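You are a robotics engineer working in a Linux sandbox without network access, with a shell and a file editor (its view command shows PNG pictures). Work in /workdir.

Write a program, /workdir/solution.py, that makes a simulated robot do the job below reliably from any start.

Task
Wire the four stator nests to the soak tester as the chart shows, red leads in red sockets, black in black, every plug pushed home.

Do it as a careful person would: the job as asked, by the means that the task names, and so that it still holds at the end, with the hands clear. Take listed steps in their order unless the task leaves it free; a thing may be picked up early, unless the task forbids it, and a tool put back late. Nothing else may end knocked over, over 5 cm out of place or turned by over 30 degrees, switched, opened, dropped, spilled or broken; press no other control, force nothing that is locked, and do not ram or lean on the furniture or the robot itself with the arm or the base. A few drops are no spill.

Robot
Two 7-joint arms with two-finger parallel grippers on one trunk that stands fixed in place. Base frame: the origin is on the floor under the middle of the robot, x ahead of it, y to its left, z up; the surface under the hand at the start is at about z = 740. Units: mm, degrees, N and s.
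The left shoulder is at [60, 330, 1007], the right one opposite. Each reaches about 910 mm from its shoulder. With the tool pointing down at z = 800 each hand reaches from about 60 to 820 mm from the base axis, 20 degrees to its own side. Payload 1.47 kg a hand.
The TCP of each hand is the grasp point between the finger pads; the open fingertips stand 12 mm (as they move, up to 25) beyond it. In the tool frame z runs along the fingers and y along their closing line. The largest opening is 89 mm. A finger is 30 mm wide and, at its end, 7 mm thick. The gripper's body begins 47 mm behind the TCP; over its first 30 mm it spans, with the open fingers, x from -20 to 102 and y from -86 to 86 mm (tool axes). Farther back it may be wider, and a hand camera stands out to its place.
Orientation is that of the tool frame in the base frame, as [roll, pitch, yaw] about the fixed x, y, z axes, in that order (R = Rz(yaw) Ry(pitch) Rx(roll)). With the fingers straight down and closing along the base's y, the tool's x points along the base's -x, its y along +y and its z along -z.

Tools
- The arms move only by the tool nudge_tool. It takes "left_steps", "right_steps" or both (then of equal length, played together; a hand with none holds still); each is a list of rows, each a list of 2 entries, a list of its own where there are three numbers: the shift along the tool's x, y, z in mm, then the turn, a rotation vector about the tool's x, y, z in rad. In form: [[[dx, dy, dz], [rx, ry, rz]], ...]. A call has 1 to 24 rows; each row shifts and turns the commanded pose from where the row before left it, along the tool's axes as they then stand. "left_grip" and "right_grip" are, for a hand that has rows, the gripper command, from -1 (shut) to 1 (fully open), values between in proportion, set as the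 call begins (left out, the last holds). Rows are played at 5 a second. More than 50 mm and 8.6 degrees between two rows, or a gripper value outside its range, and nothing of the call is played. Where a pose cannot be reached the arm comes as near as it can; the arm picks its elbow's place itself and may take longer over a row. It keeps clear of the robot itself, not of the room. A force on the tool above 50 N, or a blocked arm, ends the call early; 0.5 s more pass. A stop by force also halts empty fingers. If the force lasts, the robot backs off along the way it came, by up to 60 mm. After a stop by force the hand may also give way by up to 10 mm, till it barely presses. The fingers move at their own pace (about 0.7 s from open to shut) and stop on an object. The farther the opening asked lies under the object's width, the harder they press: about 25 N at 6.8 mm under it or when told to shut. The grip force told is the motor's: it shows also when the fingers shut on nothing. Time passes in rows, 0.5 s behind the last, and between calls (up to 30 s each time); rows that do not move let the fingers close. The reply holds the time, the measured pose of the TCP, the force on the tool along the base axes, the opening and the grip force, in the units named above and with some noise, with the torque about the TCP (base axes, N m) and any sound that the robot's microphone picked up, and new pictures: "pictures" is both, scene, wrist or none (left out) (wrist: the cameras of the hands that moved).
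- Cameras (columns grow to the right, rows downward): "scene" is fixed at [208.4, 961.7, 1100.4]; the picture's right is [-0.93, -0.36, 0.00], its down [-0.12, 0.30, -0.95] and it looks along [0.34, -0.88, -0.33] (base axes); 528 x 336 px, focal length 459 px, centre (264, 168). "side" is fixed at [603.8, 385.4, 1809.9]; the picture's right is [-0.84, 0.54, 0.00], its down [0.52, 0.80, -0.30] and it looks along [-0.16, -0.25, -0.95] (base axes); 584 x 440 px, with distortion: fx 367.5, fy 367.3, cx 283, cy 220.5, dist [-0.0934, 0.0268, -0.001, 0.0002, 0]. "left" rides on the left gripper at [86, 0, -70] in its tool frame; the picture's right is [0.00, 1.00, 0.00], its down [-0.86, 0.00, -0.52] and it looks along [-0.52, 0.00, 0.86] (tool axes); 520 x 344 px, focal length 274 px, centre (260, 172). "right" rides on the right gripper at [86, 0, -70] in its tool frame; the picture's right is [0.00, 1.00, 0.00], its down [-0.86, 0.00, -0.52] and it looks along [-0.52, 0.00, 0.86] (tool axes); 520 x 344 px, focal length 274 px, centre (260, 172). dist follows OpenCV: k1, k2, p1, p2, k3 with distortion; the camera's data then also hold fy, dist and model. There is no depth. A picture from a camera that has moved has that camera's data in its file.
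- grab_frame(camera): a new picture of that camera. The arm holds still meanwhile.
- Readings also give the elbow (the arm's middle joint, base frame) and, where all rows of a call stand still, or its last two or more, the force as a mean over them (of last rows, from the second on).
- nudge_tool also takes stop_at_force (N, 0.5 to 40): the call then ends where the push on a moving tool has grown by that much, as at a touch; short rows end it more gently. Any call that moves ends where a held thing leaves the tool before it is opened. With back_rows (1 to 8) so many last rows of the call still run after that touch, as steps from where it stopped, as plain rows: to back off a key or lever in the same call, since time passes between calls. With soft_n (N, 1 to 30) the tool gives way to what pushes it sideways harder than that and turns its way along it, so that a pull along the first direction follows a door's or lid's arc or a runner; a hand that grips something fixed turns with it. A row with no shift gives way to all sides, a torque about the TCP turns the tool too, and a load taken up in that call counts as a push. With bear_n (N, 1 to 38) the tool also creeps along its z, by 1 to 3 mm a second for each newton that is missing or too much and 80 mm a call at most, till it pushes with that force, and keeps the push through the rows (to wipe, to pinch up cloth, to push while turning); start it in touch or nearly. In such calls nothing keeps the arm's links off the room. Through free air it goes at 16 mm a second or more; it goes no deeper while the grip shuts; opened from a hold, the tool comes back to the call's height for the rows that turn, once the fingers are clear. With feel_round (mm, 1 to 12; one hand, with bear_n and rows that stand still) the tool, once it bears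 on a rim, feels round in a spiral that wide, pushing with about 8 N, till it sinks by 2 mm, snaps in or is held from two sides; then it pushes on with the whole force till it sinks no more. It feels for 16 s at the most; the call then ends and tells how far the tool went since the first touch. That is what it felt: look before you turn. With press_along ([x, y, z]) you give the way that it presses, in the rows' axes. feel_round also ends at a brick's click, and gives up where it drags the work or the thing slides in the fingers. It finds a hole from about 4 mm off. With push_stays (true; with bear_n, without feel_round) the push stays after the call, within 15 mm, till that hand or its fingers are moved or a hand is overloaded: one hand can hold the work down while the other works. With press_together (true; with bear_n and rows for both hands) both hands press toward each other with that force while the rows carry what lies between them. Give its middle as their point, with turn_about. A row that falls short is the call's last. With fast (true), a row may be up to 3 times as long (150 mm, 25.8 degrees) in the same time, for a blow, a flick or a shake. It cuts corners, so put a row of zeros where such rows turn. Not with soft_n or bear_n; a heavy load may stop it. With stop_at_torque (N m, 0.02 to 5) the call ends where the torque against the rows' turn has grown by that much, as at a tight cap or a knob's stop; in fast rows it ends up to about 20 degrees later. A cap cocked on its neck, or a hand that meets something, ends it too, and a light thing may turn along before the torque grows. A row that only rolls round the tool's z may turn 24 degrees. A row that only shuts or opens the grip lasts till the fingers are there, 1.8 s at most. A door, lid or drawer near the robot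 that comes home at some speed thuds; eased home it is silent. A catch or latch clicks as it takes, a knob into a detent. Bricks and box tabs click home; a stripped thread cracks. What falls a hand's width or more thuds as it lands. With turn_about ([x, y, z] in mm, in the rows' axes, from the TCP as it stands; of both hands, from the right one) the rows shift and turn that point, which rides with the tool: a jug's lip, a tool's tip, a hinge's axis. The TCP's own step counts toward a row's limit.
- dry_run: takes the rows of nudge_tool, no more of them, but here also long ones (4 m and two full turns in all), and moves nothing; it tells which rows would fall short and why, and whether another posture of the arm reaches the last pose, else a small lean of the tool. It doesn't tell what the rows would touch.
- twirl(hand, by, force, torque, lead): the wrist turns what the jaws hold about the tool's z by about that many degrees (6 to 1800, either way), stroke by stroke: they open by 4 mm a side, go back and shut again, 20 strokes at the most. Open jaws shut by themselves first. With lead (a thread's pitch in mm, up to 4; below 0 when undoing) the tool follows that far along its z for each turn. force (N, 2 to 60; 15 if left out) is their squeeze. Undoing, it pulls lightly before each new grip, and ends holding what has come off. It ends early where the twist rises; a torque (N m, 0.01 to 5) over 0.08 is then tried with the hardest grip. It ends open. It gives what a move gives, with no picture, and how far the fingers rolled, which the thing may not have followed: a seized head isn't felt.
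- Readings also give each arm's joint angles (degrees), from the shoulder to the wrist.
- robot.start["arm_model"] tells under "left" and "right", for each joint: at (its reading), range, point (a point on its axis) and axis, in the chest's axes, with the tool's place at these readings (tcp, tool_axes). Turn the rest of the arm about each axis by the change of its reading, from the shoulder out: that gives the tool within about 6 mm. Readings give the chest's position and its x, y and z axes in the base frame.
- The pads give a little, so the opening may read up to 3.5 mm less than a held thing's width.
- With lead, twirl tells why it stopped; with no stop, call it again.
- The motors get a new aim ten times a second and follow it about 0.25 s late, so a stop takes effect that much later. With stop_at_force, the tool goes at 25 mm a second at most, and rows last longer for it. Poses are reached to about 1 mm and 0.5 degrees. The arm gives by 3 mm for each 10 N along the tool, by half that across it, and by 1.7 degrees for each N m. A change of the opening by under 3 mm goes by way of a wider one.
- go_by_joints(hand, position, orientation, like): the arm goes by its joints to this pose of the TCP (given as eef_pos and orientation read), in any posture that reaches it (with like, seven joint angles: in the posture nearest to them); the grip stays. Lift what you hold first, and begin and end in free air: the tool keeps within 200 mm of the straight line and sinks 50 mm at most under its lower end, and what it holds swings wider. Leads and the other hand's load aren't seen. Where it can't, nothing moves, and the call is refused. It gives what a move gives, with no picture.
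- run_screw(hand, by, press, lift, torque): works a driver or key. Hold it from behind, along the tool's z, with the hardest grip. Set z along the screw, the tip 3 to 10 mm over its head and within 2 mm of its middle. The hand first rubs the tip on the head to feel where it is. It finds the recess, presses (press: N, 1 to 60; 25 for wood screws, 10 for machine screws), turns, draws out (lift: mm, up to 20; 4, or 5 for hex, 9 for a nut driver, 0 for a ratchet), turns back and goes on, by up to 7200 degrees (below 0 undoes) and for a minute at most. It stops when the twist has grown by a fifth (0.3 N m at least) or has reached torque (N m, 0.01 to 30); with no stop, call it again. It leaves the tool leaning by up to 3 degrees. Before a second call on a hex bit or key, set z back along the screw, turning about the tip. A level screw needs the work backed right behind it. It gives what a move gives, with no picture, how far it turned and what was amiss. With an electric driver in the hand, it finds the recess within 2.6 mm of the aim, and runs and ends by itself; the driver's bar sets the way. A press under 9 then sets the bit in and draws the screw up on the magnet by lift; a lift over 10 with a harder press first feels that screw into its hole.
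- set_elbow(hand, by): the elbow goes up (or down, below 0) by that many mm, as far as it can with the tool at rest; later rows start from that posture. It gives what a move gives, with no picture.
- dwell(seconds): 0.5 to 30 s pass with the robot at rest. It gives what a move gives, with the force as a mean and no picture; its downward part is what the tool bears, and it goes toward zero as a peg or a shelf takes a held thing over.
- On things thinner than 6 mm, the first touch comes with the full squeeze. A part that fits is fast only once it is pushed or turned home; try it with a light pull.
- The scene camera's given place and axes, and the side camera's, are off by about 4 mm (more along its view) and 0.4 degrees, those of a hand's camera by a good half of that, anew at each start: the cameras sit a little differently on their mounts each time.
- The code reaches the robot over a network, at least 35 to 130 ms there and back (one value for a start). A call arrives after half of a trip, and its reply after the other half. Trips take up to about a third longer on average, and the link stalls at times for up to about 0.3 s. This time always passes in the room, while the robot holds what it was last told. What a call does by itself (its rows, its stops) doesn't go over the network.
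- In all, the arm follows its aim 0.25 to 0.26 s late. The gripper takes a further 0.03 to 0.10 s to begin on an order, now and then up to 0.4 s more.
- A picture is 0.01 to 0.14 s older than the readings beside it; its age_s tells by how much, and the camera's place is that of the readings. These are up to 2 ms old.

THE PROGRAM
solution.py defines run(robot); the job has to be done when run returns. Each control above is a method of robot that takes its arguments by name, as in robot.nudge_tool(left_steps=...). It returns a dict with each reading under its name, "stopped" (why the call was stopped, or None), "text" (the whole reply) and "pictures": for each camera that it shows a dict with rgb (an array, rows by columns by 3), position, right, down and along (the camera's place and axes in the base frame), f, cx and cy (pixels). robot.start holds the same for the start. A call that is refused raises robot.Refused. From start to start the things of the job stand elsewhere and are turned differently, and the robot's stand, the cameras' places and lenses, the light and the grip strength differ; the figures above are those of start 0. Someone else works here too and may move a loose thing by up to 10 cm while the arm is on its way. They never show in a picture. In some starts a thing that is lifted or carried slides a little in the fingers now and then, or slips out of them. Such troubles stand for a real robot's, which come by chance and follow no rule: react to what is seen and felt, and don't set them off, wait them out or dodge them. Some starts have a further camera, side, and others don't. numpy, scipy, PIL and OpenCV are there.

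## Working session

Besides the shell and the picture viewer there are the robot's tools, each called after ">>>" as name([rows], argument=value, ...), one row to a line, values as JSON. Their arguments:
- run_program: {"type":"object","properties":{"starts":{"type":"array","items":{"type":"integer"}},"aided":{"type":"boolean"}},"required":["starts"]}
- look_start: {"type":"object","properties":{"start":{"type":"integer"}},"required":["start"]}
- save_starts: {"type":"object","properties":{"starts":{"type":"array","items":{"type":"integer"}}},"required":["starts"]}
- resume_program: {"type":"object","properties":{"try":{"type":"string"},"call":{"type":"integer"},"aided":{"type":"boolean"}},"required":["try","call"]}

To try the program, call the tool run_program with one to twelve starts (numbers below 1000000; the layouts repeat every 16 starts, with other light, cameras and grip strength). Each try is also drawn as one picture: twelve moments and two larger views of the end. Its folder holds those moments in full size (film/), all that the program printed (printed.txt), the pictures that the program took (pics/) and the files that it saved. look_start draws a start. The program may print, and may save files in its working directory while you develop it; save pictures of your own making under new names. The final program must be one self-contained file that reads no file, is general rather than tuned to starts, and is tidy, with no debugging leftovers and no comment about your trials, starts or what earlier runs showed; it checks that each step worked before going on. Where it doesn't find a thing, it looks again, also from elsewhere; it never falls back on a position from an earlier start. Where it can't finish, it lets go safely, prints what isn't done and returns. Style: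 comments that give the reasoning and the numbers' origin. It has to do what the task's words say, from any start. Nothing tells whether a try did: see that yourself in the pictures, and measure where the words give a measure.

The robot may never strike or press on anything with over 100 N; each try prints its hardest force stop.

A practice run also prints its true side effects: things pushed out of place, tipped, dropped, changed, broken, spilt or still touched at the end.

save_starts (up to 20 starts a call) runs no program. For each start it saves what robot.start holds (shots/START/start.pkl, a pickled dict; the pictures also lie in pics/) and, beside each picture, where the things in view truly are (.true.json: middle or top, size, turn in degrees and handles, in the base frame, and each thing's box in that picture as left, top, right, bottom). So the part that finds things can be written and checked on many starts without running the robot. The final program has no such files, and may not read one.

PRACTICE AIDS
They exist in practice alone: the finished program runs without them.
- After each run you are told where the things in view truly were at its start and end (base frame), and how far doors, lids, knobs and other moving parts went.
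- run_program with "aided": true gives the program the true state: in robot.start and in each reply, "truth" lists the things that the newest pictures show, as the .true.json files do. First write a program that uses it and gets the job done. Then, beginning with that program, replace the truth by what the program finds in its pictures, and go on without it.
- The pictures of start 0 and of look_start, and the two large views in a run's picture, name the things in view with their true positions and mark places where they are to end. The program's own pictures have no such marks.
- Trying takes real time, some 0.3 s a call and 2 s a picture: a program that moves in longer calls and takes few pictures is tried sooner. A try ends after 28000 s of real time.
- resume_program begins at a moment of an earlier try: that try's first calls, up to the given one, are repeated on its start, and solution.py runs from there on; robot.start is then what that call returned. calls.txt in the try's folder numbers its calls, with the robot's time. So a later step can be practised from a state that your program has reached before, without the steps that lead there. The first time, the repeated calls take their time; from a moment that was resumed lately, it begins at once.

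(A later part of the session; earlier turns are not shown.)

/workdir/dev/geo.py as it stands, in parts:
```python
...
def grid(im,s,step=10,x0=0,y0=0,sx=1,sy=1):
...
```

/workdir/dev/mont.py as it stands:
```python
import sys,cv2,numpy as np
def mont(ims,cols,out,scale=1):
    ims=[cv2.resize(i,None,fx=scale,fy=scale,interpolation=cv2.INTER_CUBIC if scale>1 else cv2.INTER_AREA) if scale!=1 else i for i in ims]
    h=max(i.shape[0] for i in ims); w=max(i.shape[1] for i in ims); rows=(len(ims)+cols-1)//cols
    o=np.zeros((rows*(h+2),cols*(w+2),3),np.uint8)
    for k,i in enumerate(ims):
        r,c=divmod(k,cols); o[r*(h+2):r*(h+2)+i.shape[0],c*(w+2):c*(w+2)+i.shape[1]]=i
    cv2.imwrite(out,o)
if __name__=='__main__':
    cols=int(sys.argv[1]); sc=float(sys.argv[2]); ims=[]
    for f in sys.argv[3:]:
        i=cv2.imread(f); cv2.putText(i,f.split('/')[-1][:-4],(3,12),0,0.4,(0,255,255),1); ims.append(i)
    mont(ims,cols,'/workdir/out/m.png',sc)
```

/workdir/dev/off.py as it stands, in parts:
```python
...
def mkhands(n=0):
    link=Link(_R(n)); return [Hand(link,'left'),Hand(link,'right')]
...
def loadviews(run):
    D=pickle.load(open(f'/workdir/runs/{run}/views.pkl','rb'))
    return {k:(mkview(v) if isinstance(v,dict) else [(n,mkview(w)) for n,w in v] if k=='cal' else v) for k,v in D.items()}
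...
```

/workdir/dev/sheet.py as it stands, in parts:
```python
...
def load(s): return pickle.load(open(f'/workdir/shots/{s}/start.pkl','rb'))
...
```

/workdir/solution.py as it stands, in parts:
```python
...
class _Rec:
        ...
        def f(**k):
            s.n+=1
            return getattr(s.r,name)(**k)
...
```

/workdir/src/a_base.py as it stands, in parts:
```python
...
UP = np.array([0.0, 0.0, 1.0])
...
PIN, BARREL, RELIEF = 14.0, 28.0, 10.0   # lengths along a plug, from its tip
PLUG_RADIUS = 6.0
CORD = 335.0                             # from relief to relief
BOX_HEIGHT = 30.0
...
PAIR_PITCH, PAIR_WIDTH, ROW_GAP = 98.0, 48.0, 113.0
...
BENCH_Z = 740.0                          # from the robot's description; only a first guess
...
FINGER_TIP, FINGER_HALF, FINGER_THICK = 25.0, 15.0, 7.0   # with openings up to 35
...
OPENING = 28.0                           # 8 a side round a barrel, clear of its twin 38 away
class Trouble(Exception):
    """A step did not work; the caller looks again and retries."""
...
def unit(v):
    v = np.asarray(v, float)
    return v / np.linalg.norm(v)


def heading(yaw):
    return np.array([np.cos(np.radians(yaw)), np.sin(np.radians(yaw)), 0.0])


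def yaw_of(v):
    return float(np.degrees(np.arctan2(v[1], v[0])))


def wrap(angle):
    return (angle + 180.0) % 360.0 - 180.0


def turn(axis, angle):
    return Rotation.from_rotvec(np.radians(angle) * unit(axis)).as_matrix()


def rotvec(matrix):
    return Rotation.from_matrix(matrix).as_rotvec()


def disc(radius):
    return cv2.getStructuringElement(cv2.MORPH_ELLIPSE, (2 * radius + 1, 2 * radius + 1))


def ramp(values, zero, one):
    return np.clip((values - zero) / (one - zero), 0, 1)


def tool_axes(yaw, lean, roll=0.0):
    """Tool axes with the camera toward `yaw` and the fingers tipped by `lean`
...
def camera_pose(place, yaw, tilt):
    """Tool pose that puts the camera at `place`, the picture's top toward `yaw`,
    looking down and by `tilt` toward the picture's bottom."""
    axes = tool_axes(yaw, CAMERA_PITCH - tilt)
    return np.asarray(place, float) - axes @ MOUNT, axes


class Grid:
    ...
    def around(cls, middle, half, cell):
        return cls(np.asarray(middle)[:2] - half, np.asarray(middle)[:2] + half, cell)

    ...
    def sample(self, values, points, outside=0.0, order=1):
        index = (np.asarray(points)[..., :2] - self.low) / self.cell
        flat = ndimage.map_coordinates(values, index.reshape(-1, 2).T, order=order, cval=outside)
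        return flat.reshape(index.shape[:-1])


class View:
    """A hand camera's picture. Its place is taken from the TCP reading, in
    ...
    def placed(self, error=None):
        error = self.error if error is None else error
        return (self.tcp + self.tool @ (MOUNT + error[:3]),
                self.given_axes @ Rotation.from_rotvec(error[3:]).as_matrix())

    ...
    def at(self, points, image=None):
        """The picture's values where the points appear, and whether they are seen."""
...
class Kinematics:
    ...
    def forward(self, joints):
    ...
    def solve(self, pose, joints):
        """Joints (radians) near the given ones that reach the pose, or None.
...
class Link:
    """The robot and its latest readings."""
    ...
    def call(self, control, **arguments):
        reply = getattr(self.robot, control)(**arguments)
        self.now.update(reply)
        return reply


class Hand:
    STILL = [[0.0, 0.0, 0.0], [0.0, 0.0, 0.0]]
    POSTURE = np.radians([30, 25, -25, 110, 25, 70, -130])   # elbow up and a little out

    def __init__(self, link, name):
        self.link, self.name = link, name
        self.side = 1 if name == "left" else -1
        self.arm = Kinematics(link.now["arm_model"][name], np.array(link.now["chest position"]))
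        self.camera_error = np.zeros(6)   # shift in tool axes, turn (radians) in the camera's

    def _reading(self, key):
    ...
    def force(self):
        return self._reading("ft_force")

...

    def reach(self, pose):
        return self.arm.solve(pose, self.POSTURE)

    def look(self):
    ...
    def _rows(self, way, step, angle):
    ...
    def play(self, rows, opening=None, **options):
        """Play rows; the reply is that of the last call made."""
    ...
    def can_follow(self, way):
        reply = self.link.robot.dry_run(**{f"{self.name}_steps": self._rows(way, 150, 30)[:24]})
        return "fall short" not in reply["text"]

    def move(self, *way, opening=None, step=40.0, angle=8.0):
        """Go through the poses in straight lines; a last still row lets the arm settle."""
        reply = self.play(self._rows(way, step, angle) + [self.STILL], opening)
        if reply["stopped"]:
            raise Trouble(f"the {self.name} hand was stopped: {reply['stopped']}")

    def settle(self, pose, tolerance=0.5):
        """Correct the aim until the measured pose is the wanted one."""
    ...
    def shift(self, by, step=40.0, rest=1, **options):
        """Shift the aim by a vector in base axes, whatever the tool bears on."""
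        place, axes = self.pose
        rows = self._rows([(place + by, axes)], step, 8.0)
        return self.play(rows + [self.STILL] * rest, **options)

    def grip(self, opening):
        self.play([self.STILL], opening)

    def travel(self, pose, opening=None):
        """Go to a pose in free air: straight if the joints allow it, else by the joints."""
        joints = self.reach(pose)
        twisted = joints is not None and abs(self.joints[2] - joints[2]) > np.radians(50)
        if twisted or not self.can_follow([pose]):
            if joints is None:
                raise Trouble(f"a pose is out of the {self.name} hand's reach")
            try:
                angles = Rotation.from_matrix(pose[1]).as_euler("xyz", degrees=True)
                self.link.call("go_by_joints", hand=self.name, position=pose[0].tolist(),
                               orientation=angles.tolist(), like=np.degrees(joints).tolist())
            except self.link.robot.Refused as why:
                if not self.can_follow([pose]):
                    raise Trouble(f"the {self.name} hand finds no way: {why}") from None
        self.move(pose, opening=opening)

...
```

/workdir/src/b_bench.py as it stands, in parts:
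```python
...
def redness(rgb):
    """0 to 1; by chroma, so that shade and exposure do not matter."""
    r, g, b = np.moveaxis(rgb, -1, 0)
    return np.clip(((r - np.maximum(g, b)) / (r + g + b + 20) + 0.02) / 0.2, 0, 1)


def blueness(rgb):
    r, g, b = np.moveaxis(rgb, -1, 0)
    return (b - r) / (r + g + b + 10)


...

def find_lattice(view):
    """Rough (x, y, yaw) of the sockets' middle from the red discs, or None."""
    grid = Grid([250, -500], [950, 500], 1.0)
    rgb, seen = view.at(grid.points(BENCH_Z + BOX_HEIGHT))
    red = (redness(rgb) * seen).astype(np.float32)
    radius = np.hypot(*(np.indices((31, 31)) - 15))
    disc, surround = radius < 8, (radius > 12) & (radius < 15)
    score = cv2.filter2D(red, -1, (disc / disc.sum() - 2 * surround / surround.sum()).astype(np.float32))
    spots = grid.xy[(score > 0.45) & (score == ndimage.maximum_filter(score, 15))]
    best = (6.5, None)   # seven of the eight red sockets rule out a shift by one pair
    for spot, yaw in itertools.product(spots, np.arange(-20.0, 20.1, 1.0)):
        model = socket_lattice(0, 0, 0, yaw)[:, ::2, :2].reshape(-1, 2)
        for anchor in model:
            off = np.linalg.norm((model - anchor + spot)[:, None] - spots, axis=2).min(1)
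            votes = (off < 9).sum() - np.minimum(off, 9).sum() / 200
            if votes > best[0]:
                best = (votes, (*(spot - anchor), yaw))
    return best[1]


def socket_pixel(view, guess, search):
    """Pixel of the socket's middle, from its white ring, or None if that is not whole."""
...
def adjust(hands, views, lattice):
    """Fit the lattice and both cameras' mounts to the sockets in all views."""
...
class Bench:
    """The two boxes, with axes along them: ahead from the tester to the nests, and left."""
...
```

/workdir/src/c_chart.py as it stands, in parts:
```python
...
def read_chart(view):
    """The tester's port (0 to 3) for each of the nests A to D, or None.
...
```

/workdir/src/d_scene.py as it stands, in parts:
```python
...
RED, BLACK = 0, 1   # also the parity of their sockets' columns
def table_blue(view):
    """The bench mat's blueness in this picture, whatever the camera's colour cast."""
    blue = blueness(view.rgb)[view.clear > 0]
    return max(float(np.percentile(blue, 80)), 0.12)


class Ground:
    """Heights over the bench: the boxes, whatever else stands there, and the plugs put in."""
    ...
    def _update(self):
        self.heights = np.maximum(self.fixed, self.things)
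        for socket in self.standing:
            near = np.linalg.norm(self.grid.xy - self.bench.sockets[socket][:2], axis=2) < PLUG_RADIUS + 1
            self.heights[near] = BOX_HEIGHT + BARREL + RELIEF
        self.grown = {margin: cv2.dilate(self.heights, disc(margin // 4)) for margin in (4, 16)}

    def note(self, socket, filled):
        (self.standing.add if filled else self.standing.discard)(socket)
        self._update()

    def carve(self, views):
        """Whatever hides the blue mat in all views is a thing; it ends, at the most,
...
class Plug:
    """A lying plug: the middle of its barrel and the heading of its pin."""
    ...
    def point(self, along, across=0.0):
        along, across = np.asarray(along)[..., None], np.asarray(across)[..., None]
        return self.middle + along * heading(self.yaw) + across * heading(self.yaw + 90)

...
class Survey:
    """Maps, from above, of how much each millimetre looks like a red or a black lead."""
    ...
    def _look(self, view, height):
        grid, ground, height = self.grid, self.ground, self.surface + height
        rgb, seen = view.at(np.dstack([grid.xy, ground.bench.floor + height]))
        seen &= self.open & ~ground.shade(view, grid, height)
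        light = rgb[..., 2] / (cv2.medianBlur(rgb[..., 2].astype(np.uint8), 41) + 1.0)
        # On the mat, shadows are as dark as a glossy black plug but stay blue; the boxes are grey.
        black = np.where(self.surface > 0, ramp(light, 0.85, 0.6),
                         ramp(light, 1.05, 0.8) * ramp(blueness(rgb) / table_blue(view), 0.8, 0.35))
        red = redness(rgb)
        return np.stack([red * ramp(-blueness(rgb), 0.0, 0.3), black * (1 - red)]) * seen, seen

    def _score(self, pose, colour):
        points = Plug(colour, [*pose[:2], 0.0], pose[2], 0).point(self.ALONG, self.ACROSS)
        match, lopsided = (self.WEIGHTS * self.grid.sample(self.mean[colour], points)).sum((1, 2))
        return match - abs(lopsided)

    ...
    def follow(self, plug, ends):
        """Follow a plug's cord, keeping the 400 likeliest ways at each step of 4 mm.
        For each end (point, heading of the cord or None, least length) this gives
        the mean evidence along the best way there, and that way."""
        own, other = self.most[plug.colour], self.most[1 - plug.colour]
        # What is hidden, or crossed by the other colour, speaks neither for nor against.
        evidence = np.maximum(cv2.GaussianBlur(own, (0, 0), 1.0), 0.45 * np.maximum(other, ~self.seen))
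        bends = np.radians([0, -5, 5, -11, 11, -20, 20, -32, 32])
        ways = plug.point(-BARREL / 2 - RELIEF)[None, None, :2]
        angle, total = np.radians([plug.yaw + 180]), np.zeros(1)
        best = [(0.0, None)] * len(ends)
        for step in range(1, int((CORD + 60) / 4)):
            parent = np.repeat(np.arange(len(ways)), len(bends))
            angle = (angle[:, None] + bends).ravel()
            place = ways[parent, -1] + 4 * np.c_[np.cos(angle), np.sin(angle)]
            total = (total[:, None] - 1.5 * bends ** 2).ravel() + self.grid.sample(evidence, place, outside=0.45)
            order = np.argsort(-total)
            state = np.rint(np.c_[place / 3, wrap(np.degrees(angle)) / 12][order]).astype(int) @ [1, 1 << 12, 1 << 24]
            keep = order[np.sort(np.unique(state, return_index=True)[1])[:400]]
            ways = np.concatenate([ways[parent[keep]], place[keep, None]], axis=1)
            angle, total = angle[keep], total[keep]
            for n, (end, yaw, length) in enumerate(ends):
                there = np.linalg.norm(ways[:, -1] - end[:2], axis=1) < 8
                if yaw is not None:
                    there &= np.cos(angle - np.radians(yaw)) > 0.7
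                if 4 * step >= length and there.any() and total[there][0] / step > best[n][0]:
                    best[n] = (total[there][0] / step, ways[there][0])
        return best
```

```bash
cd /workdir && python3 - <<'E'
s=open('/workdir/src/d_scene.py').read()
a=s.index('        light = rgb[..., 2] /'); b=s.index('    def _score(')
s=s[:a]+'''        around = cv2.medianBlur(rgb.astype(np.uint8), 41).astype(np.float32)
        light = rgb[..., 2] / (around[..., 2] + 1)
        tint = blueness(rgb) / np.maximum(blueness(around), 0.4 * table_blue(view))
        # On the mat, shadows are as dark as a glossy black plug but stay blue; the boxes are grey.
        black = np.where(self.surface > 0, ramp(light, 0.85, 0.6), ramp(light, 1.1, 0.85) * ramp(tint, 0.8, 0.35))
        red = redness(rgb) * ramp(-blueness(rgb), 0.0, 0.3)
        fringe = cv2.dilate(red, disc(2))   # red and blue blur into a dark grey
        return np.stack([red, black * (1 - fringe)]) * seen, seen

'''+s[b:]
s=s.replace('''        evidence = np.maximum(cv2.GaussianBlur(own, (0, 0), 1.0), 0.45 * np.maximum(other, ~self.seen))
''','''        own = cv2.GaussianBlur(ramp(own, 0.1, 0.7), (0, 0), 1.0)
        evidence = np.maximum(own, 0.45 * np.maximum(cv2.dilate(other, disc(2)), ~self.seen))
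''')
s=s.replace('''        self.grown = {margin: cv2.dilate(self.heights, disc(margin // 4)) for margin in (4, 16)}
''','''        arches = self.heights + 25 * (self.heights == BOX_HEIGHT + BARREL + RELIEF)   # a cord rises from its plug
        self.grown = {4: cv2.dilate(self.heights, disc(1)), 16: cv2.dilate(arches, disc(4))}
''')
open('/workdir/src/d_scene.py','w').write(s)

s=open('/workdir/src/a_base.py').read()
s=s.replace('''    def reach(self, pose):
        return self.arm.solve(pose, self.POSTURE)
''','''    def twist(self, axes):
        """The camera's heading, as for the left hand and in the span that joint 7 can turn through."""
        return (self.side * (yaw_of(axes[:, 1]) + 90) + 215) % 360 - 215

    def reach(self, pose):
        return self.arm.solve(pose, np.radians(self.POSTURE + [self.twist(pose[1]) + 20]))

    def between(self, start, goal, step, angle):
        """Poses on the straight way to the goal, turning the way round that joint 7 allows."""
        spin = self.side * (self.twist(goal[1]) - self.twist(start[1]))
        lean = rotvec(start[1].T @ turn(UP, -spin) @ goal[1])
        n = int(max(np.linalg.norm(goal[0] - start[0]) / step,
                    np.hypot(spin, np.degrees(np.linalg.norm(lean))) / angle)) + 1
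        return [(start[0] + s * (goal[0] - start[0]),
                 turn(UP, s * spin) @ start[1] @ Rotation.from_rotvec(s * lean).as_matrix())
                for s in np.arange(1, n + 1) / n]
''')
s=s.replace("    POSTURE = np.radians([30, 25, -25, 110, 25, 70, -130])   # elbow up and a little out","    POSTURE = [30, 25, -25, 110, 25, 70]   # joints 1 to 6: elbow up and a little out")
s=s.replace("self._rows(way, 150, 30)[:24]","self._rows(way, 500, 70)[:24]")
a=s.index('    def travel(self'); s=s[:a]+'''    def swing(self, pose):
        """Go to a pose by the joints, in the usual posture; for free air only."""
        joints = self.reach(pose)
        if joints is None:
            raise Trouble(f"a pose is out of the {self.name} hand's reach")
        try:
            angles = Rotation.from_matrix(pose[1]).as_euler("xyz", degrees=True)
            self.link.call("go_by_joints", hand=self.name, position=pose[0].tolist(),
                           orientation=angles.tolist(), like=np.degrees(joints).tolist())
        except self.link.robot.Refused as why:
            raise Trouble(f"the {self.name} hand finds no way: {why}") from None

    def travel(self, pose, opening=None):
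        """Go to a pose in free air: straight if the joints allow it, else by the joints.
        These also undo an upper arm that has wandered far from its usual posture."""
        joints, way = self.reach(pose), self.between(self.pose, pose, 500, 45)
        straight = self.can_follow(way)
        if not straight or (joints is not None and abs(self.joints[2] - joints[2]) > np.radians(50)):
            try:
                self.swing(pose)
                way = [pose]
            except Trouble:
                if not straight:
                    raise
        self.move(*way, opening=opening)

    def look_from(self, place, yaw, tilt):
        """A picture from about there: a place out of reach is drawn toward the shoulder."""
        place, home = np.array(place, float), self.arm.points[0] + [350.0, 0.0, 0.0]
        for _ in range(12):
            pose = camera_pose(place, yaw, tilt)
            if self.reach(pose) is not None:
                break
            place[:2] += 20 * unit((home - place)[:2])
        self.travel(pose, OPENING)
        return self.look()

    def park(self):
        self.travel((np.array([380.0, self.side * 400, 1060.0]), tool_axes(self.yaw(-135), 0)), OPENING)
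'''
open('/workdir/src/a_base.py','w').write(s)

s=open('/workdir/src/b_bench.py').read()
s=s.replace('def find_lattice(view):','def find_lattice(views):').replace('''    rgb, seen = view.at(grid.points(BENCH_Z + BOX_HEIGHT))
    red = (redness(rgb) * seen).astype(np.float32)
''','''    looks = [view.at(grid.points(BENCH_Z + BOX_HEIGHT)) for view in views]
''').replace('''    disc, surround = radius < 8, (radius > 12) & (radius < 15)
    score = cv2.filter2D(red, -1, (disc / disc.sum() - 2 * surround / surround.sum()).astype(np.float32))
''','''    middle, surround = radius < 8, (radius > 12) & (radius < 15)
    pattern = middle / middle.sum() - 2 * surround / surround.sum()
    score = np.max([cv2.filter2D(redness(rgb) * seen, -1, pattern) for rgb, seen in looks], axis=0)
''')
open('/workdir/src/b_bench.py','w').write(s)
E
cat > src/e_plan.py <<'E'


# ----------------------------------------------------------------- planning

LEAN = 60.0         # of the hand over the cord; its underside is then 15 over the bench
GRIP_BACK = 19.5    # of the fingers' lower corner behind the barrel's front; under 15 the
                    # other corner would meet the box before the plug is home
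HOVER = 48.0        # of a pin over its socket on the way in: over the standing plugs' 38


def hand_surface():
    """Points on the fingers and on the rest of the hand, in tool axes, as measured in pictures."""
    fingers = [[x, side * (inner + y), z] for x in (-15, -5, 5, 15) for side in (1, -1)
               for inner in (PLUG_RADIUS, OPENING / 2)
               for y, z in ((0, 25), (7, 25), (8, 15), (10, 5), (14, -5), (18, -15), (26, -25), (33, -35), (36, -47))]
    ring = np.array([heading(a) for a in range(0, 360, 15)])
    body = [ring * [40, 50, 0] + z * UP for z in range(-50, -151, -14)] + [ring * [20, 30, 0] - 48 * UP]
    wrist = [ring * 46 + z * UP for z in range(-160, -281, -24)]
    outline = ((-60, -85), (-60, -102), (-60, -120), (-48, -85), (96, -66), (84, -72), (72, -79),
               (102, -75), (107, -85), (58, -95), (45, -108))
    boxes = [[x, y, z] for x, z in outline for y in (-21, -10, 0, 10, 21)]
    return np.array(fingers, float), np.vstack(body + wrist + [boxes])


class Hold:
    """A plug in the fingers: its tip and the way its pin points, in tool axes."""

    def __init__(self, pose, tip, direction):
        self.tip, self.axis = (tip - pose[0]) @ pose[1], direction @ pose[1]

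    def points(self):
        return self.tip - np.arange(0, PIN + BARREL + RELIEF, 8)[:, None] * self.axis

    def upright(self, yaw, tip):
        """The tool's pose with the pin straight down, its tip there and the camera toward yaw."""
        axes = tool_axes(yaw, -np.degrees(np.arctan2(self.axis[0], self.axis[2])))
        return tip - axes @ self.tip, axes


class Grasp:
    """A way to take a lying plug. With a skew, the closing fingers turn the plug into line."""

    def __init__(self, plug, lean=LEAN, skew=0.0, reverse=False):
        self.plug, self.lean, self.skew, self.reverse = plug, lean, skew, reverse
        self.direct = lean == LEAN and not reverse   # fit to put the plug in
        self.opening = OPENING + abs(skew) / 4
        self.yaw = plug.yaw + skew + 180 * reverse
        self.pin = heading(plug.yaw + skew)
        slope = np.tan(np.radians(max(abs(lean), 11.5)))
        # Otherwise the stretch of pad that is level with the plug's axis is centred on the barrel.
        ahead = BARREL / 2 - GRIP_BACK if self.direct else np.copysign(PLUG_RADIUS / 2, lean) * (slope - 1 / slope)
        self.corner = plug.middle + ahead * heading(self.yaw) - PLUG_RADIUS * UP
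        axes = tool_axes(self.yaw, lean)
        self.pose = self.corner - axes @ [-np.copysign(FINGER_HALF, lean), 0, FINGER_TIP], axes
        self.hold = Hold(self.pose, plug.middle + (BARREL / 2 + PIN) * self.pin, self.pin)

    def above(self, height, back=0.0):
        return self.pose[0] + height * UP - back * heading(self.yaw), self.pose[1]

    def clutter(self, survey):
        """How much of other leads lies where the fingers come down and close, 0 to 1."""
        along, across = np.mgrid[-10:11, 10:int(self.opening / 2) + 9]
        middle = self.plug.middle if not self.direct else self.corner - 4 * self.pin
        beside = Plug(None, middle, self.yaw, 0)
        return max(survey.grid.sample(survey.mean.max(0), beside.point(along, side * across)).mean() for side in (1, -1))


class Planner:
    """Poses and ways for one hand that are within its reach and clear of the things about."""

    FINGERS, BODY = hand_surface()
    BALL = np.array([unit(p) for p in itertools.product((-1, 0, 1), repeat=3) if any(p)])

    def __init__(self, hand, ground):
        self.hand, self.ground = hand, ground

    def room(self, pose, margin, points):
        return self.ground.room(pose[0] + points @ pose[1].T, margin).min()

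    def arm_room(self, joints):
        """Of the wrist and the forearm, taken as balls of 60."""
        points = self.hand.arm.forward(joints)[2]
        middles = points[5] + np.array([0, 0.2, 0.4])[:, None] * (points[3] - points[5])
        return self.ground.room(middles[:, None] + 60 * self.BALL, 16).min()

    def fits(self, pose):
        """Whether the hand can work there; the fingertips may be down on a surface."""
        if self.room(pose, 4, self.BODY) < 4 or self.room(pose, 4, self.FINGERS) < -1:
            return False
        joints = self.hand.reach(pose)
        return joints is not None and self.arm_room(joints) > 0

    def route(self, start, goal, hold=None):
        """A way to the goal: straight, or else up, over and down, as low as will do; or None."""
        points = np.vstack([self.FINGERS, self.BODY] + ([hold.points()] if hold else []))
        wanted = min(12, self.room(start, 16, points), self.room(goal, 16, points)) - 1
        for rise in (None, 0, 35, 70, 120, 190):
            stops = [start, goal]
            if rise is not None:
                level = max(start[0][2], goal[0][2]) + rise
                stops[1:1] = [(np.append(place[:2], level), axes) for place, axes in stops]
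            legs = list(zip(stops, stops[1:]))
            if all(self.room(pose, 4, points) > -1 and self.room(pose, 16, points) > wanted
                   for leg in legs for pose in self.hand.between(*leg, 12, 5)):
                way = [pose for leg in legs if np.any(leg[0][0] != leg[1][0]) or rise is None
                       for pose in self.hand.between(*leg, 500, 45)]
                if self._within_reach(start, way):
                    return way
        return None

    def _within_reach(self, start, way):
        joints = self.hand.reach(start)
        if joints is None:
            joints = self.hand.joints
        for leg in zip([start] + way, way):
            for pose in self.hand.between(*leg, 70, 20):
                joints = self.hand.arm.solve(pose, joints)
                if joints is None or self.arm_room(joints) < 0:
                    return False
        return True

    def stances(self, socket, hold):
        """(cost, yaw) of the ways for the hand to stand as it pushes a plug home."""
        found = []
        for yaw in map(self.hand.yaw, range(-210, 141, 10)):
            home, hover = (hold.upright(yaw, self.ground.bench.sockets[socket] + h * UP) for h in (-PIN, HOVER))
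            if self.fits(home) and self.hand.reach(hover) is not None:
                # The camera had better not come down on a standing plug's cord.
                found.append((max(0.0, 8 - self.room(home, 16, self.BODY)) / 20, yaw))
        return found

    def carry(self, start, hold, socket, yaw, first=None):
        """A way from the start to hover over the socket. With the lead's first plug in,
        it passes high over that one: the cord is then lifted clear of all other plugs."""
        sockets = self.ground.bench.sockets
        hover = hold.upright(yaw, sockets[socket] + HOVER * UP)
        if first is None:
            return self.route(start, hover, hold)
        for height in (190, 130):
            peak = hold.upright(yaw, sockets[first] + height * UP)
            ways = self.route(start, peak, hold), self.route(peak, hover, hold)
            if all(ways):
                return ways[0] + ways[1]
        return self.route(start, hover, hold)

    def approach(self, grasp):
        """A way from where the hand is to a look at the plug, just past the fingertips; or None."""
        if self.fits(grasp.pose) and self.hand.reach(grasp.above(30)) is not None:
            for height, back in ((35, 45), (50, 25), (70, 0)):
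                look = grasp.above(height, back)
                way = self.fits(look) and self.route(self.hand.pose, look)
                if way and self.route(look, grasp.above(15)) and self.hand.can_follow(way + [grasp.pose]):
                    return way
        return None
E
cat > src/f_work.py <<'E'


# ------------------------------------------------------------- the handwork

class Lost(Trouble):
    """The plug has left the fingers."""


class Worker:
    """One hand's steps with a plug: take it, put it in, lay it down."""

    def __init__(self, hand, ground):
        self.hand, self.ground, self.bench = hand, ground, ground.bench
        self.plan = Planner(hand, ground)

    def go(self, goal, hold=None, opening=None):
        way = self.plan.route(self.hand.pose, goal, hold)
        if way is None:
            raise Trouble("no clear way")
        self.hand.move(*way, opening=opening)

    def rise(self):
        """Up to where the hand is over everything on the bench."""
        place, axes = self.hand.pose
        if place[2] < self.bench.floor + 170:
            self.hand.move((np.append(place[:2], self.bench.floor + 190), axes))

    def check_held(self):
        # A barrel reads 12.3; the pads give by up to 3.5.
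        if self.hand.opening < 2 * PLUG_RADIUS - 3:
            raise Lost("the plug has slipped out of the fingers")

    def take(self, grasp, way):
        """Look again from close by, for the aim and as the lead may have been moved; then grip."""
        hand = self.hand
        hand.move(*way, opening=grasp.opening)
        old = grasp.plug
        close = Survey(self.ground, [hand.look()], old.middle, (75, 75))
        same = [p for p in close.plugs(old.colour, 0.35)
                if np.linalg.norm(p.middle - old.middle) < 12 and abs(wrap(p.yaw - old.yaw)) < 20]
        if not same:
            raise Trouble("the plug is not where it was seen")
        grasp = Grasp(same[0], grasp.lean, grasp.skew, grasp.reverse)
        self.go(grasp.above(15))
        hand.settle(grasp.above(15), 0.8)
        # The aim is 2 under the bench, so that the fingers surely touch it; then they back off.
        reply = hand.shift(-17 * UP, step=2.5, stop_at_force=3)
        high = hand.pose[0][2] - grasp.pose[0][2]
        say("touch", round(high, 1), reply["stopped"], hand.force, (hand.pose[0] - grasp.pose[0]).round(1))
        if high > 5:
            raise Trouble("a finger came down on something")
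        hand.shift((0.8 + max(hand.force[2], 0) / 4) * UP, rest=0)
        hand.grip(0)
        if not 2 * PLUG_RADIUS - 2 < hand.opening < 2 * PLUG_RADIUS + 4:
            raise Trouble(f"the fingers shut to {hand.opening:.1f}, not on a barrel")
        hold = self.measure_hold(grasp)
        hand.move(grasp.above(30))
        self.check_held()
        return hold

    def measure_hold(self, grasp):
        """The plug still lies level on the bench, so the picture tells where its pin ends."""
        view, (place, axes) = self.hand.look(), self.hand.pose
        pin = heading(yaw_of(axes[:, 1]) + 90 + 180 * grasp.reverse)
        tip = grasp.plug.middle + (BARREL / 2 + PIN) * pin
        tip -= ((tip - place) @ axes[:, 1]) * axes[:, 1]
        if grasp.direct:
            along = np.arange(-10, 10, 0.2)
            rgb, _ = view.at(Plug(None, tip, yaw_of(pin), 0).point(along[:, None], np.linspace(-1, 1, 5)))
            blue = np.clip(blueness(rgb.mean(1)) / table_blue(view), 0, 1)
            edge = np.convolve(blue, np.repeat([1, -1], 15) / 15, "valid")
            say("tip", round(along[edge.argmax() + 14] + 0.1, 1), round(edge.max(), 2), round(self.hand.opening, 1))
            if edge.max() > 0.35:
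                tip += (along[edge.argmax() + 14] + 0.1) * pin
        return Hold((place, axes), tip, pin)

    def put_in(self, hold, socket, yaw):
        """From hovering over the socket: enter, push till the plug snaps home, let go."""
        hand, hole = self.hand, self.bench.sockets[socket]

        def tip():
            place, axes = hand.pose
            return place + axes @ hold.tip

        self.check_held()
        view = hand.look()
        pixel = socket_pixel(view, hole, 4)
        if pixel is not None:
            eye, ray = view.placed()[0], view.ray(pixel)
            off = eye + ray * (hole[2] - eye[2]) / ray[2] - hole
            say("socket", round(off @ heading(yaw), 1), round(off @ heading(yaw + 90), 1))
        hand.move(hold.upright(yaw, hole + 3 * UP))
        hand.settle(hold.upright(yaw, hole + 3 * UP), 0.5)
        hand.look()
        self.check_held()
        heard = hand.shift(-12 * UP, step=2, stop_at_force=7)["text"]
        say("enter", (tip() - hole).round(1), hand.force)
        if tip()[2] > hole[2] - 3.5:
            hand.shift(4 * UP)
            reply = hand.play([hand.STILL] * 3, bear_n=13, feel_round=5, press_along=hold.axis.tolist())
            heard = reply["text"]
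            say("feel", (tip() - hole).round(1), hand.force, reply["stopped"], heard.split("\n")[-2:])
            if tip()[2] > hole[2] - 3.5:
                raise Trouble("the pin does not find its socket")
        for _ in range(4):
            if "snap" in heard:
                break
            heard = hand.shift(-min(tip()[2] - hole[2] + PIN + 6, 12) * UP, step=2, stop_at_force=max(16 - hand.force[2], 1))["text"]
            say("push", (tip() - hole).round(1), hand.force, "snap" in heard)
        if "snap" not in heard:
            raise Trouble("the plug does not snap home")
        self.ground.note(socket, True)
        self.let_go()

    def let_go(self):
        hand = self.hand
        hand.shift(np.clip(hand.force[2] - 2, 0, 20) / 4 * UP, rest=0)
        hand.grip(OPENING)
        place, axes = hand.pose
        hand.move((place + 25 * UP - 15 * axes[:, 2], axes), (place + 70 * UP - 25 * axes[:, 2], axes))

    def lay(self, grasp, goal):
        """Put the held plug down at the goal. Its last stretch is forward, to draw the cord straight."""
        hand, down = self.hand, Grasp(goal, grasp.lean, 0.0, grasp.reverse)
        place, axes = down.above(12)
        behind = place + 15 * UP - 45 * heading(goal.yaw), axes
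        if self.plan.fits(behind):
            self.go(behind, grasp.hold)
        self.go((place, axes), grasp.hold)
        self.check_held()
        hand.shift((down.pose[0][2] + 1 - hand.pose[0][2]) * UP, step=2.5, stop_at_force=3)
        hand.grip(OPENING)
        hand.shift(40 * UP)
E
cat > src/g_job.py <<'E'


# ------------------------------------------------------------------ the job

def socket_name(socket):
    row, column = socket
    return f"{('red', 'black')[column % 2]} {('1234', 'ABCD')[row][column // 2]}"


class Side:
    """One hand's share of the links, wired with the leads that lie on its side."""

    def __init__(self, hand, ground, links):
        self.hand, self.ground, self.bench = hand, ground, ground.bench
        self.worker = Worker(hand, ground)
        self.plan = self.worker.plan
        # The outer socket comes first: the lead's other plug then stays on the bench beside the boxes.
        self.links = [tuple(sorted(link, key=lambda socket: hand.side * socket[1])) for link in links]
        self.open = None   # the link whose first plug is in

    def look(self, ahead, out, height, yaw=-90, tilt=0):
        self.worker.rise()
        place = self.bench.point(ahead, self.hand.side * (self.bench.end + out), height)
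        return self.hand.look_from(place, self.hand.yaw(yaw), tilt)

    def survey(self):
        """Two pictures, as the fingers hide a part of each."""
        views = [self.look(0, 100, 320), self.look(0, 280, 320)]
        return Survey(self.ground, views, self.bench.point(0, self.hand.side * (self.bench.end + 170)), (340, 290))

    def pair_up(self, survey, plugs):
        """Join the plugs to leads, by their cords and by the way a lead lies untouched: plugs side by side, 38 apart."""
        ends = [(p.point(-BARREL / 2 - RELIEF), p.yaw, CORD - 50) for p in plugs]
        if self.open is not None:
            top = self.bench.sockets[self.open[0]] + (BARREL + RELIEF) * UP
            for eye in [view.placed()[0] for view in survey.views]:
                ends.append((eye + (top - eye) * (eye[2] - self.bench.floor - PLUG_RADIUS) / (eye[2] - top[2]), None, 150))
        traces = [survey.follow(plug, ends) for plug in plugs]
        bonds = []
        for (i, a), (j, b) in itertools.combinations(enumerate(plugs), 2):
            along, across = ((b.middle - a.middle) @ heading(a.yaw + q) for q in (0, 90))
            twins = abs(wrap(a.yaw - b.yaw)) < 15 and abs(along) < 12 and abs(abs(across) - 38) < 8
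            bonds.append((max(traces[i][j][0], traces[j][i][0]) + 0.6 * twins, i, j))
        for plug, trace in zip(plugs, traces):
            plug.wired = max([evidence for evidence, _ in trace[len(plugs):]], default=0.0)
        for bond, i, j in sorted(bonds, reverse=True):
            a, b = plugs[i], plugs[j]
            if a.partner is None and b.partner is None and bond > max(0.55, a.wired, b.wired):
                a.partner, b.partner, a.cord, b.cord = b, a, traces[i][j][1], traces[j][i][1]

    def tasks(self, survey):
        """(cost, plug, link) for each thing that could be done next."""
        if self.open is not None:
            plugs = survey.plugs(self.open[0][1] % 2)
            self.pair_up(survey, plugs)
            alone = sorted((p for p in plugs if p.partner is None), key=lambda p: -p.wired - p.score)
            say("alone", [(p.middle.round().tolist(), round(p.yaw), round(p.score, 2), round(p.wired, 2)) for p in alone], len(plugs))
            return [(0.0, plug, self.open) for plug in alone[:1]]
        tasks = []
        for colour in {link[0][1] % 2 for link in self.links}:
            plugs = survey.plugs(colour)
            self.pair_up(survey, plugs)
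            for plug in plugs:
                cord = plug.point(np.arange(-60, 28, 4))[:, :2] if plug.cord is None else plug.cord
                cord = np.vstack([cord] + [p.point(np.arange(-24, 28, 4))[:, :2] for p in (plug, plug.partner) if p])
                covered = (survey.grid.sample(survey.mean[1 - colour] - survey.mean[colour], cord) > 0.4).sum()
                cost = min(covered, 3) + 2 * (plug.partner is None) + 1 - plug.score
                if plug.partner is not None and (plug.middle - plug.partner.middle) @ self.bench.ahead > 0:
                    cost += 0.3
                for link in self.links:
                    if link[0][1] % 2 == colour:
                        way = np.linalg.norm(plug.middle - self.bench.sockets[link[0]])
                        outer = link[0][1] in (0, 7)
                        tasks.append((cost + way / 100 + 1.0 * outer, plug, link))
        return sorted(tasks, key=lambda task: task[0])

    def plug_in(self, survey, plug, link):
        """Take the plug and put it in, if it lies so that this can be done; else False."""
        first, socket = (None, link[0]) if self.open is None else link
        grasps = [Grasp(plug, LEAN, skew) for skew in (0, 15, -15, 30, -30)]
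        for grasp in sorted(grasps, key=lambda g: abs(g.skew) / 30 + 8 * g.clutter(survey)):
            way = self.plan.approach(grasp)
            if way is None:
                continue
            # A first plug is turned little, as its twin swings with it; a second leans away from the first.
            best = grasp.yaw if first is None else yaw_of(self.bench.sockets[socket] - self.bench.sockets[first] - 200 * self.bench.ahead)
            stances = sorted(self.plan.stances(socket, grasp.hold), key=lambda s: s[0] + abs(wrap(s[1] - best)) / 60)
            for _, yaw in stances[:6]:
                carry = self.plan.carry(grasp.above(30), grasp.hold, socket, yaw, first)
                home = grasp.hold.upright(yaw, self.bench.sockets[socket] - (PIN + 5) * UP)
                if carry and self.hand.can_follow(way + [grasp.pose, grasp.above(30)] + carry + [home]):
                    say("PLUG", socket_name(socket), plug.middle.round(), round(plug.yaw), "skew", grasp.skew, "psi", yaw, "clutter", round(grasp.clutter(survey), 2))
                    hold = self.worker.take(grasp, way)
                    self.hand.move(*(self.plan.carry(self.hand.pose, hold, socket, yaw, first) or carry), step=30, angle=7)
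                    self.worker.put_in(hold, socket, yaw)
                    return True
        return False

    def places(self, survey, plug):
        """Free places to lay a plug from which it can be put in, the least trouble first."""
        bench, found = self.bench, []
        busy = cv2.blur(np.maximum(survey.mean.max(0), ~survey.open).astype(np.float32), (45, 45))
        for ahead, out, yaw in itertools.product(range(-150, 151, 25), range(80, 231, 25), range(-90, 61, 30)):
            middle = bench.point(ahead, self.hand.side * (bench.end + out), PLUG_RADIUS)
            goal = Plug(plug.colour, middle, self.hand.yaw(yaw), 0)
            anchor = plug.point(-150) if self.open is None else bench.sockets[self.open[0]]
            cord = (goal.point(-BARREL) - anchor)[:2]
            if self.open is None or np.linalg.norm(cord) < CORD - 85:
                cost = (np.linalg.norm(middle - plug.middle) / 150 + 15 * survey.grid.sample(busy, middle)
                        + abs(wrap(goal.yaw - yaw_of(cord))) / 90)
                found.append((cost, goal))
        ranked = (goal for _, goal in sorted(found, key=lambda f: f[0]))
        return list(itertools.islice((goal for goal in ranked if all(
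            self.plan.fits(Grasp(goal, LEAN, skew).pose) for skew in (-15, 15))), 12))

    def lay_anew(self, survey, plug):
        """Take the plug any way that works and lay it where it can be taken properly; else False."""
        grasps = [Grasp(plug, lean, skew, reverse) for lean in (0, 25, -25, 45, LEAN)
                  for skew in (0, 20, -20, 40, -40) for reverse in (False, True)]
        goals = self.places(survey, plug)
        for grasp in sorted(grasps, key=lambda g: abs(g.skew) / 30 + abs(g.lean) / 90 + 8 * g.clutter(survey)):
            way = self.plan.approach(grasp)
            for goal in goals if way else []:
                down = Grasp(goal, grasp.lean, 0.0, grasp.reverse)
                carry = self.plan.fits(down.pose) and self.plan.route(grasp.above(30), down.above(12), grasp.hold)
                if carry and self.hand.can_follow(way + [grasp.pose, grasp.above(30)] + carry + [down.pose]):
                    say("LAY", plug.middle.round(), round(plug.yaw), grasp.lean, grasp.skew, grasp.reverse, "to", goal.middle.round(), goal.yaw)
                    self.worker.take(grasp, way)
                    self.worker.lay(grasp, goal)
                    return True
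        return False

    def step(self):
        survey = self.survey()
        tasks = self.tasks(survey)
        if not tasks:
            raise Trouble("no plug is seen that is wanted next")
        for cost, plug, link in tasks:
            if cost < tasks[0][0] + 2 and self.plug_in(survey, plug, link):
                if self.open is not None:
                    self.links.remove(link)
                self.open = link if self.open is None else None
                return
        if not any(self.lay_anew(survey, plug) for _, plug, _ in tasks):
            raise Trouble("no plug that is wanted can be reached")

    def wire(self):
        failures = 0
        for _ in range(20):
            if not self.links or failures > 2:
                break
            try:
                self.step()
            except Trouble as trouble:
                failures += 1
                say("TROUBLE", trouble)
                self.worker.let_go()
        self.worker.rise()
        self.hand.park()


def find_bench(hands):
    """Find the sockets, then calibrate both cameras on them."""
    views = [View(hand, hand.link.now["pictures"][hand.name]) for hand in hands]
    hands[1].park()
    rough = find_lattice(views)
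    for place, tilt in (([380, 60, 1120], 42), ([430, 60, 1120], 25), ([380, -60, 1150], 50), ([400, 200, 1150], 35)):
        if rough is None:
            views.append(hands[0].look_from(place, 180, tilt))
            rough = find_lattice(views)
    if rough is None:
        raise Trouble("the tester and the nests are not found")
    lattice = np.array([*rough[:2], BENCH_Z + BOX_HEIGHT, rough[2], ROW_GAP, 0, PAIR_PITCH, PAIR_WIDTH])
    bench, views = Bench(lattice), []
    for number, hand in enumerate(hands):
        for ahead, out, height, yaw, tilt in ((-110, 60, 270, 180, 32), (-170, 60, 170, 180, 62),
                                              (-30, -20, 180, -90, 45), (-30, 110, 240, -90, 0)):
            views.append((number, hand.look_from(bench.point(ahead, hand.side * out, height), hand.yaw(yaw), tilt)))
        hand.park()
    return Bench(adjust(hands, views, lattice)), [view for _, view in views]


def find_links(hand, bench):
    """The pairs of sockets to join, from the chart, which stands behind the nests."""
    for left, height in ((30, 260), (-110, 260), (170, 260), (30, 200), (-40, 320)):
        ports = read_chart(hand.look_from(bench.point(-50, left, height), 180, 84))
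        if ports is not None:
            print("the chart says", ", ".join(f"{nest} to {port + 1}" for nest, port in zip("ABCD", ports)))
            return [((1, 2 * nest + colour), (0, 2 * port + colour))
                    for nest, port in enumerate(ports) for colour in (RED, BLACK)]
    raise Trouble("the chart cannot be read")


def run(robot):
    link = Link(robot)
    hands = [Hand(link, "left"), Hand(link, "right")]
    bench, views = find_bench(hands)
    links = sorted(find_links(hands[0], bench), key=lambda pair: pair[0][1] + pair[1][1])
    ground = Ground(bench)
    for hand in hands:
        share = [pair for colour in (RED, BLACK) for pair in [p for p in links[::hand.side] if p[0][1] % 2 == colour][:2]]
        side = Side(hand, ground, share)
        views += [side.look(*place) for place in ((60, 100, 330), (110, 330, 340, -90, 12), (-110, 330, 340, -90, 12))]
        ground.carve(views)
        side.wire()
        for pair in side.links:
            print("not done:", " to ".join(map(socket_name, pair)))
E
cat > dev/dbg.py <<'E'


# ---- development only
import pickle as _pk, time as _tm
_S={'n':0,'link':None,'t0':_tm.time()}
def say(*a):
    l=_S['link']
    print('[%d %.0f]'%(_S['n'],l.now['t'] if l else 0),*[(np.round(x,1).tolist() if isinstance(x,np.ndarray) else x) for x in a])
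def _vd(v):
    d=dict(v.__dict__); d['rgb']=d['rgb'].astype(np.uint8); return d
_call=Link.call
def _c(self,control,**k):
    _S['link']=self; _S['n']+=1
    r=_call(self,control,**k)
    return r
Link.call=_c
_look=Hand.look
def _l(self):
    v=_look(self); v.n=_S['n']; v.who=self.name; _pk.dump(_vd(v),open('v%04d.pkl'%_S['n'],'wb')); return v
Hand.look=_l
_step=Side.step
def _s(self):
    g=self.ground; b=g.bench
    st=dict(bench=b.__dict__,things=g.things.astype(np.int16),table=g.table,standing=set(g.standing),links=list(self.links),open=self.open,hand=self.hand.name,err=self.hand.camera_error.copy(),now={k:v for k,v in self.hand.link.now.items() if k not in('pictures',)})
    _pk.dump(st,open('s%04d.pkl'%_S['n'],'wb'))
    return _step(self)
Side.step=_s
_run=run
def run(robot):
    try: _run(robot)
    finally:
        try:
            l=_S['link']; h=Hand(l,'left')
            import glob as _g
            st=_pk.load(open(sorted(_g.glob('s0*.pkl'))[-1],'rb')); b=Bench.__new__(Bench); b.__dict__.update(st['bench'])
            v=h.look_from(b.point(-140,0,260),180,38); cv2.imwrite('end.png',v.rgb[::-1,::-1,::-1].astype(np.uint8)); h.park()
        except Exception as e: print('end',e)
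        print('real %.0f s'%(_tm.time()-_S['t0']))
E
cat src/*.py dev/dbg.py > solution.py; python3 -c "
import ast;ast.parse(open('/workdir/solution.py').read())"
cat > dev/t5.py <<'E'
exec(open('/workdir/dev/off.py').read())
def say(*a): print(*a)
class Stop(Exception): pass
for r,n in [('008_start7',7),('008_start9',9),('008_start14',14)]:
    V=loadviews(r); B=Bench(V['lat']); G=Ground(B); H=mkhands(n)
    G.carve([V[h,k] for h in('left','right') for k in range(3)]+[v for n,v in V['cal']])
    links=[((1,2*a+c),(0,2*b+c)) for a,b in enumerate([1,3,0,2]) for c in(0,1)]; links.sort(key=lambda p:p[0][1]+p[1][1])
    for h in H:
        share=[pair for colour in (RED, BLACK) for pair in [p for p in links[::h.side] if p[0][1] % 2 == colour][:2]]
        s=Side(h,G,share); h.can_follow=lambda w:True
        pose=camera_pose(B.point(0,h.side*450,320),h.yaw(-90),0)
        h.link.now[h.name+'_eef_pos']=pose[0]; h.link.now[h.name+'_orientation']=Rotation.from_matrix(pose[1]).as_euler('xyz',degrees=True)
        def take(*a): raise Stop
        s.worker.take=take
        t=time.time(); S=Survey(G,[V[h.name,0],V[h.name,1]],B.point(0,h.side*340),[340,290]); T=s.tasks(S); print(r,h.name,len(T),'tasks %.1f'%(time.time()-t))
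        seen=set()
        for c,p,l in T:
            if id(p) in seen: continue
            seen.add(id(p)); t=time.time(); print('  %.1f %.2f'%(c,p.score),end=' ')
            try:
                s.plug_in(S,p,l); s.lay_anew(S,p); print('NONE',p.middle,p.yaw)
            except Stop: pass
            if time.time()-t>2: print('     slow %.1f'%(time.time()-t))
E
python3 dev/t5.py
```

```text
008_start7 left 16 tasks 3.4
  1.8 0.88 PLUG black 1 [496. 265. 746.] -88 skew 0 psi -90.0 clutter 0.0
  2.0 0.88 PLUG black A [752. 218. 746.] -93 skew 15 psi -90.0 clutter 0.01
  2.2 0.88 PLUG black 1 [534. 266. 746.] -88 skew 0 psi -90.0 clutter 0.0
  2.3 0.94 PLUG red 1 [413. 227. 746.] -59 skew 0 psi -60.0 clutter 0.0
  2.5 0.91 PLUG red A [609. 280. 746.] -119 skew 0 psi -120.0 clutter 0.0
  2.5 0.90 NONE [788.55 214.42 746.2 ] -94.73625500384944
  2.6 0.95 PLUG red 1 [445. 248. 746.] -59 skew 0 psi -60.0 clutter 0.0
  2.6 0.96 PLUG red A [642. 262. 746.] -118 skew 15 psi -100.0 clutter 0.01
008_start7 right 16 tasks 2.8
  1.5 0.95 NONE [ 496.77 -294.02  746.2 ] 75.27933605214702
  1.9 0.93 NONE [ 765.57 -257.26  746.2 ] 56.067229129710284
  1.9 0.95 NONE [ 533.54 -303.76  746.2 ] 75.3143826300259
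  2.2 0.90 NONE [ 614.99 -307.93  746.2 ] 86.17824111954792
  2.6 0.90 NONE [ 652.75 -309.33  746.2 ] 86.52540074702307
  2.6 0.93 NONE [ 797.41 -278.58  746.2 ] 55.500810355467735
  2.6 0.91 NONE [ 417.96 -323.58  746.2 ] 78.55012532187146
     slow 2.2
  2.8 0.90 NONE [ 455.09 -331.48  746.2 ] 78.8087333603711
008_start9 left 16 tasks 3.1
  1.7 0.92 PLUG black A [641. 340. 746.] -59 skew 0 psi -90.0 clutter 0.0
  1.9 0.94 PLUG red A [540. 318. 746.] -65 skew 0 psi -100.0 clutter 0.0
  2.3 0.94 PLUG red A [574. 333. 746.] -66 skew 0 psi -100.0 clutter 0.0
  2.4 0.91 PLUG black A [674. 359. 746.] -59 skew 0 psi -90.0 clutter 0.0
  3.4 0.96 PLUG red 1 [384. 354. 746.] -79 skew 0 psi -80.0 clutter 0.0
  3.6 0.96 PLUG red 1 [421. 362. 746.] -79 skew 0 psi -80.0 clutter 0.0
  4.3 0.67 PLUG black 1 [471. 386. 746.] 95 skew 15 psi 110.0 clutter 0.28
  6.2 0.79 PLUG black 1 [510. 389. 746.] -86 skew 0 psi -90.0 clutter 0.05
008_start9 right 16 tasks 3.5
  2.0 0.96 NONE [ 675.1  -210.07  745.71] 75.79763381610297
  2.2 0.79 NONE [ 462.71 -244.88  745.71] 99.34838316725245
     slow 2.3
  2.3 0.96 NONE [ 500.42 -239.56  745.71] 99.08088804751185
     slow 2.3
  2.6 0.93 NONE [ 370.14 -220.49  745.71] 101.34293028959826
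     slow 2.3
  2.6 0.83 NONE [ 555.87 -236.56  745.71] 100.37409088623559
  2.6 0.95 NONE [ 712.14 -219.11  745.71] 75.676509247056
  2.6 0.92 NONE [ 407.44 -212.75  745.71] 101.49451010646305
  2.7 0.92 NONE [ 593.05 -229.69  745.71] 100.12541591710942
008_start14 left 16 tasks 3.9
  2.0 0.95 PLUG red A [614. 281. 746.] -88 skew 0 psi -100.0 clutter 0.0
  2.1 0.95 PLUG black A [719. 321. 746.] -102 skew 15 psi -90.0 clutter 0.0
  2.3 0.95 PLUG red A [652. 283. 746.] -87 skew 0 psi -100.0 clutter 0.0
  2.6 0.94 PLUG black A [757. 313. 746.] -102 skew 30 psi -90.0 clutter 0.14
  2.6 0.96 PLUG red 1 [399. 307. 746.] -99 skew 0 psi -100.0 clutter 0.0
  2.6 0.96 PLUG red 1 [434. 301. 746.] -95 skew 0 psi -100.0 clutter 0.0
  4.3 0.94 PLUG black 1 [521. 270. 746.] -57 skew 0 psi -60.0 clutter 0.0
  4.9 0.94 PLUG black 1 [553. 292. 746.] -56 skew 0 psi -60.0 clutter 0.0
008_start14 right 16 tasks 4.0
  2.0 0.96 NONE [ 726.82 -256.03  746.18] 105.48018272228035
  2.4 0.96 NONE [ 763.37 -245.57  746.18] 105.37955124834309
  2.6 0.87 NONE [ 591.34 -289.16  746.18] 88.05506310737184
     slow 2.0
  2.7 0.86 NONE [ 402.27 -262.89  746.18] 114.60381909819591
     slow 2.5
  2.9 0.79 NONE [ 629.23 -289.93  746.18] 88.62169138028707
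  4.0 0.92 NONE [ 479.07 -287.1   746.18] 88.11224323859244
     slow 2.5
  4.4 0.69 NONE [ 536.08 -302.69  746.18] -93.33061847320765
     slow 2.1
  5.6 0.84 NONE [ 435.43 -244.26  746.18] 114.75693964983276
     slow 2.6
```

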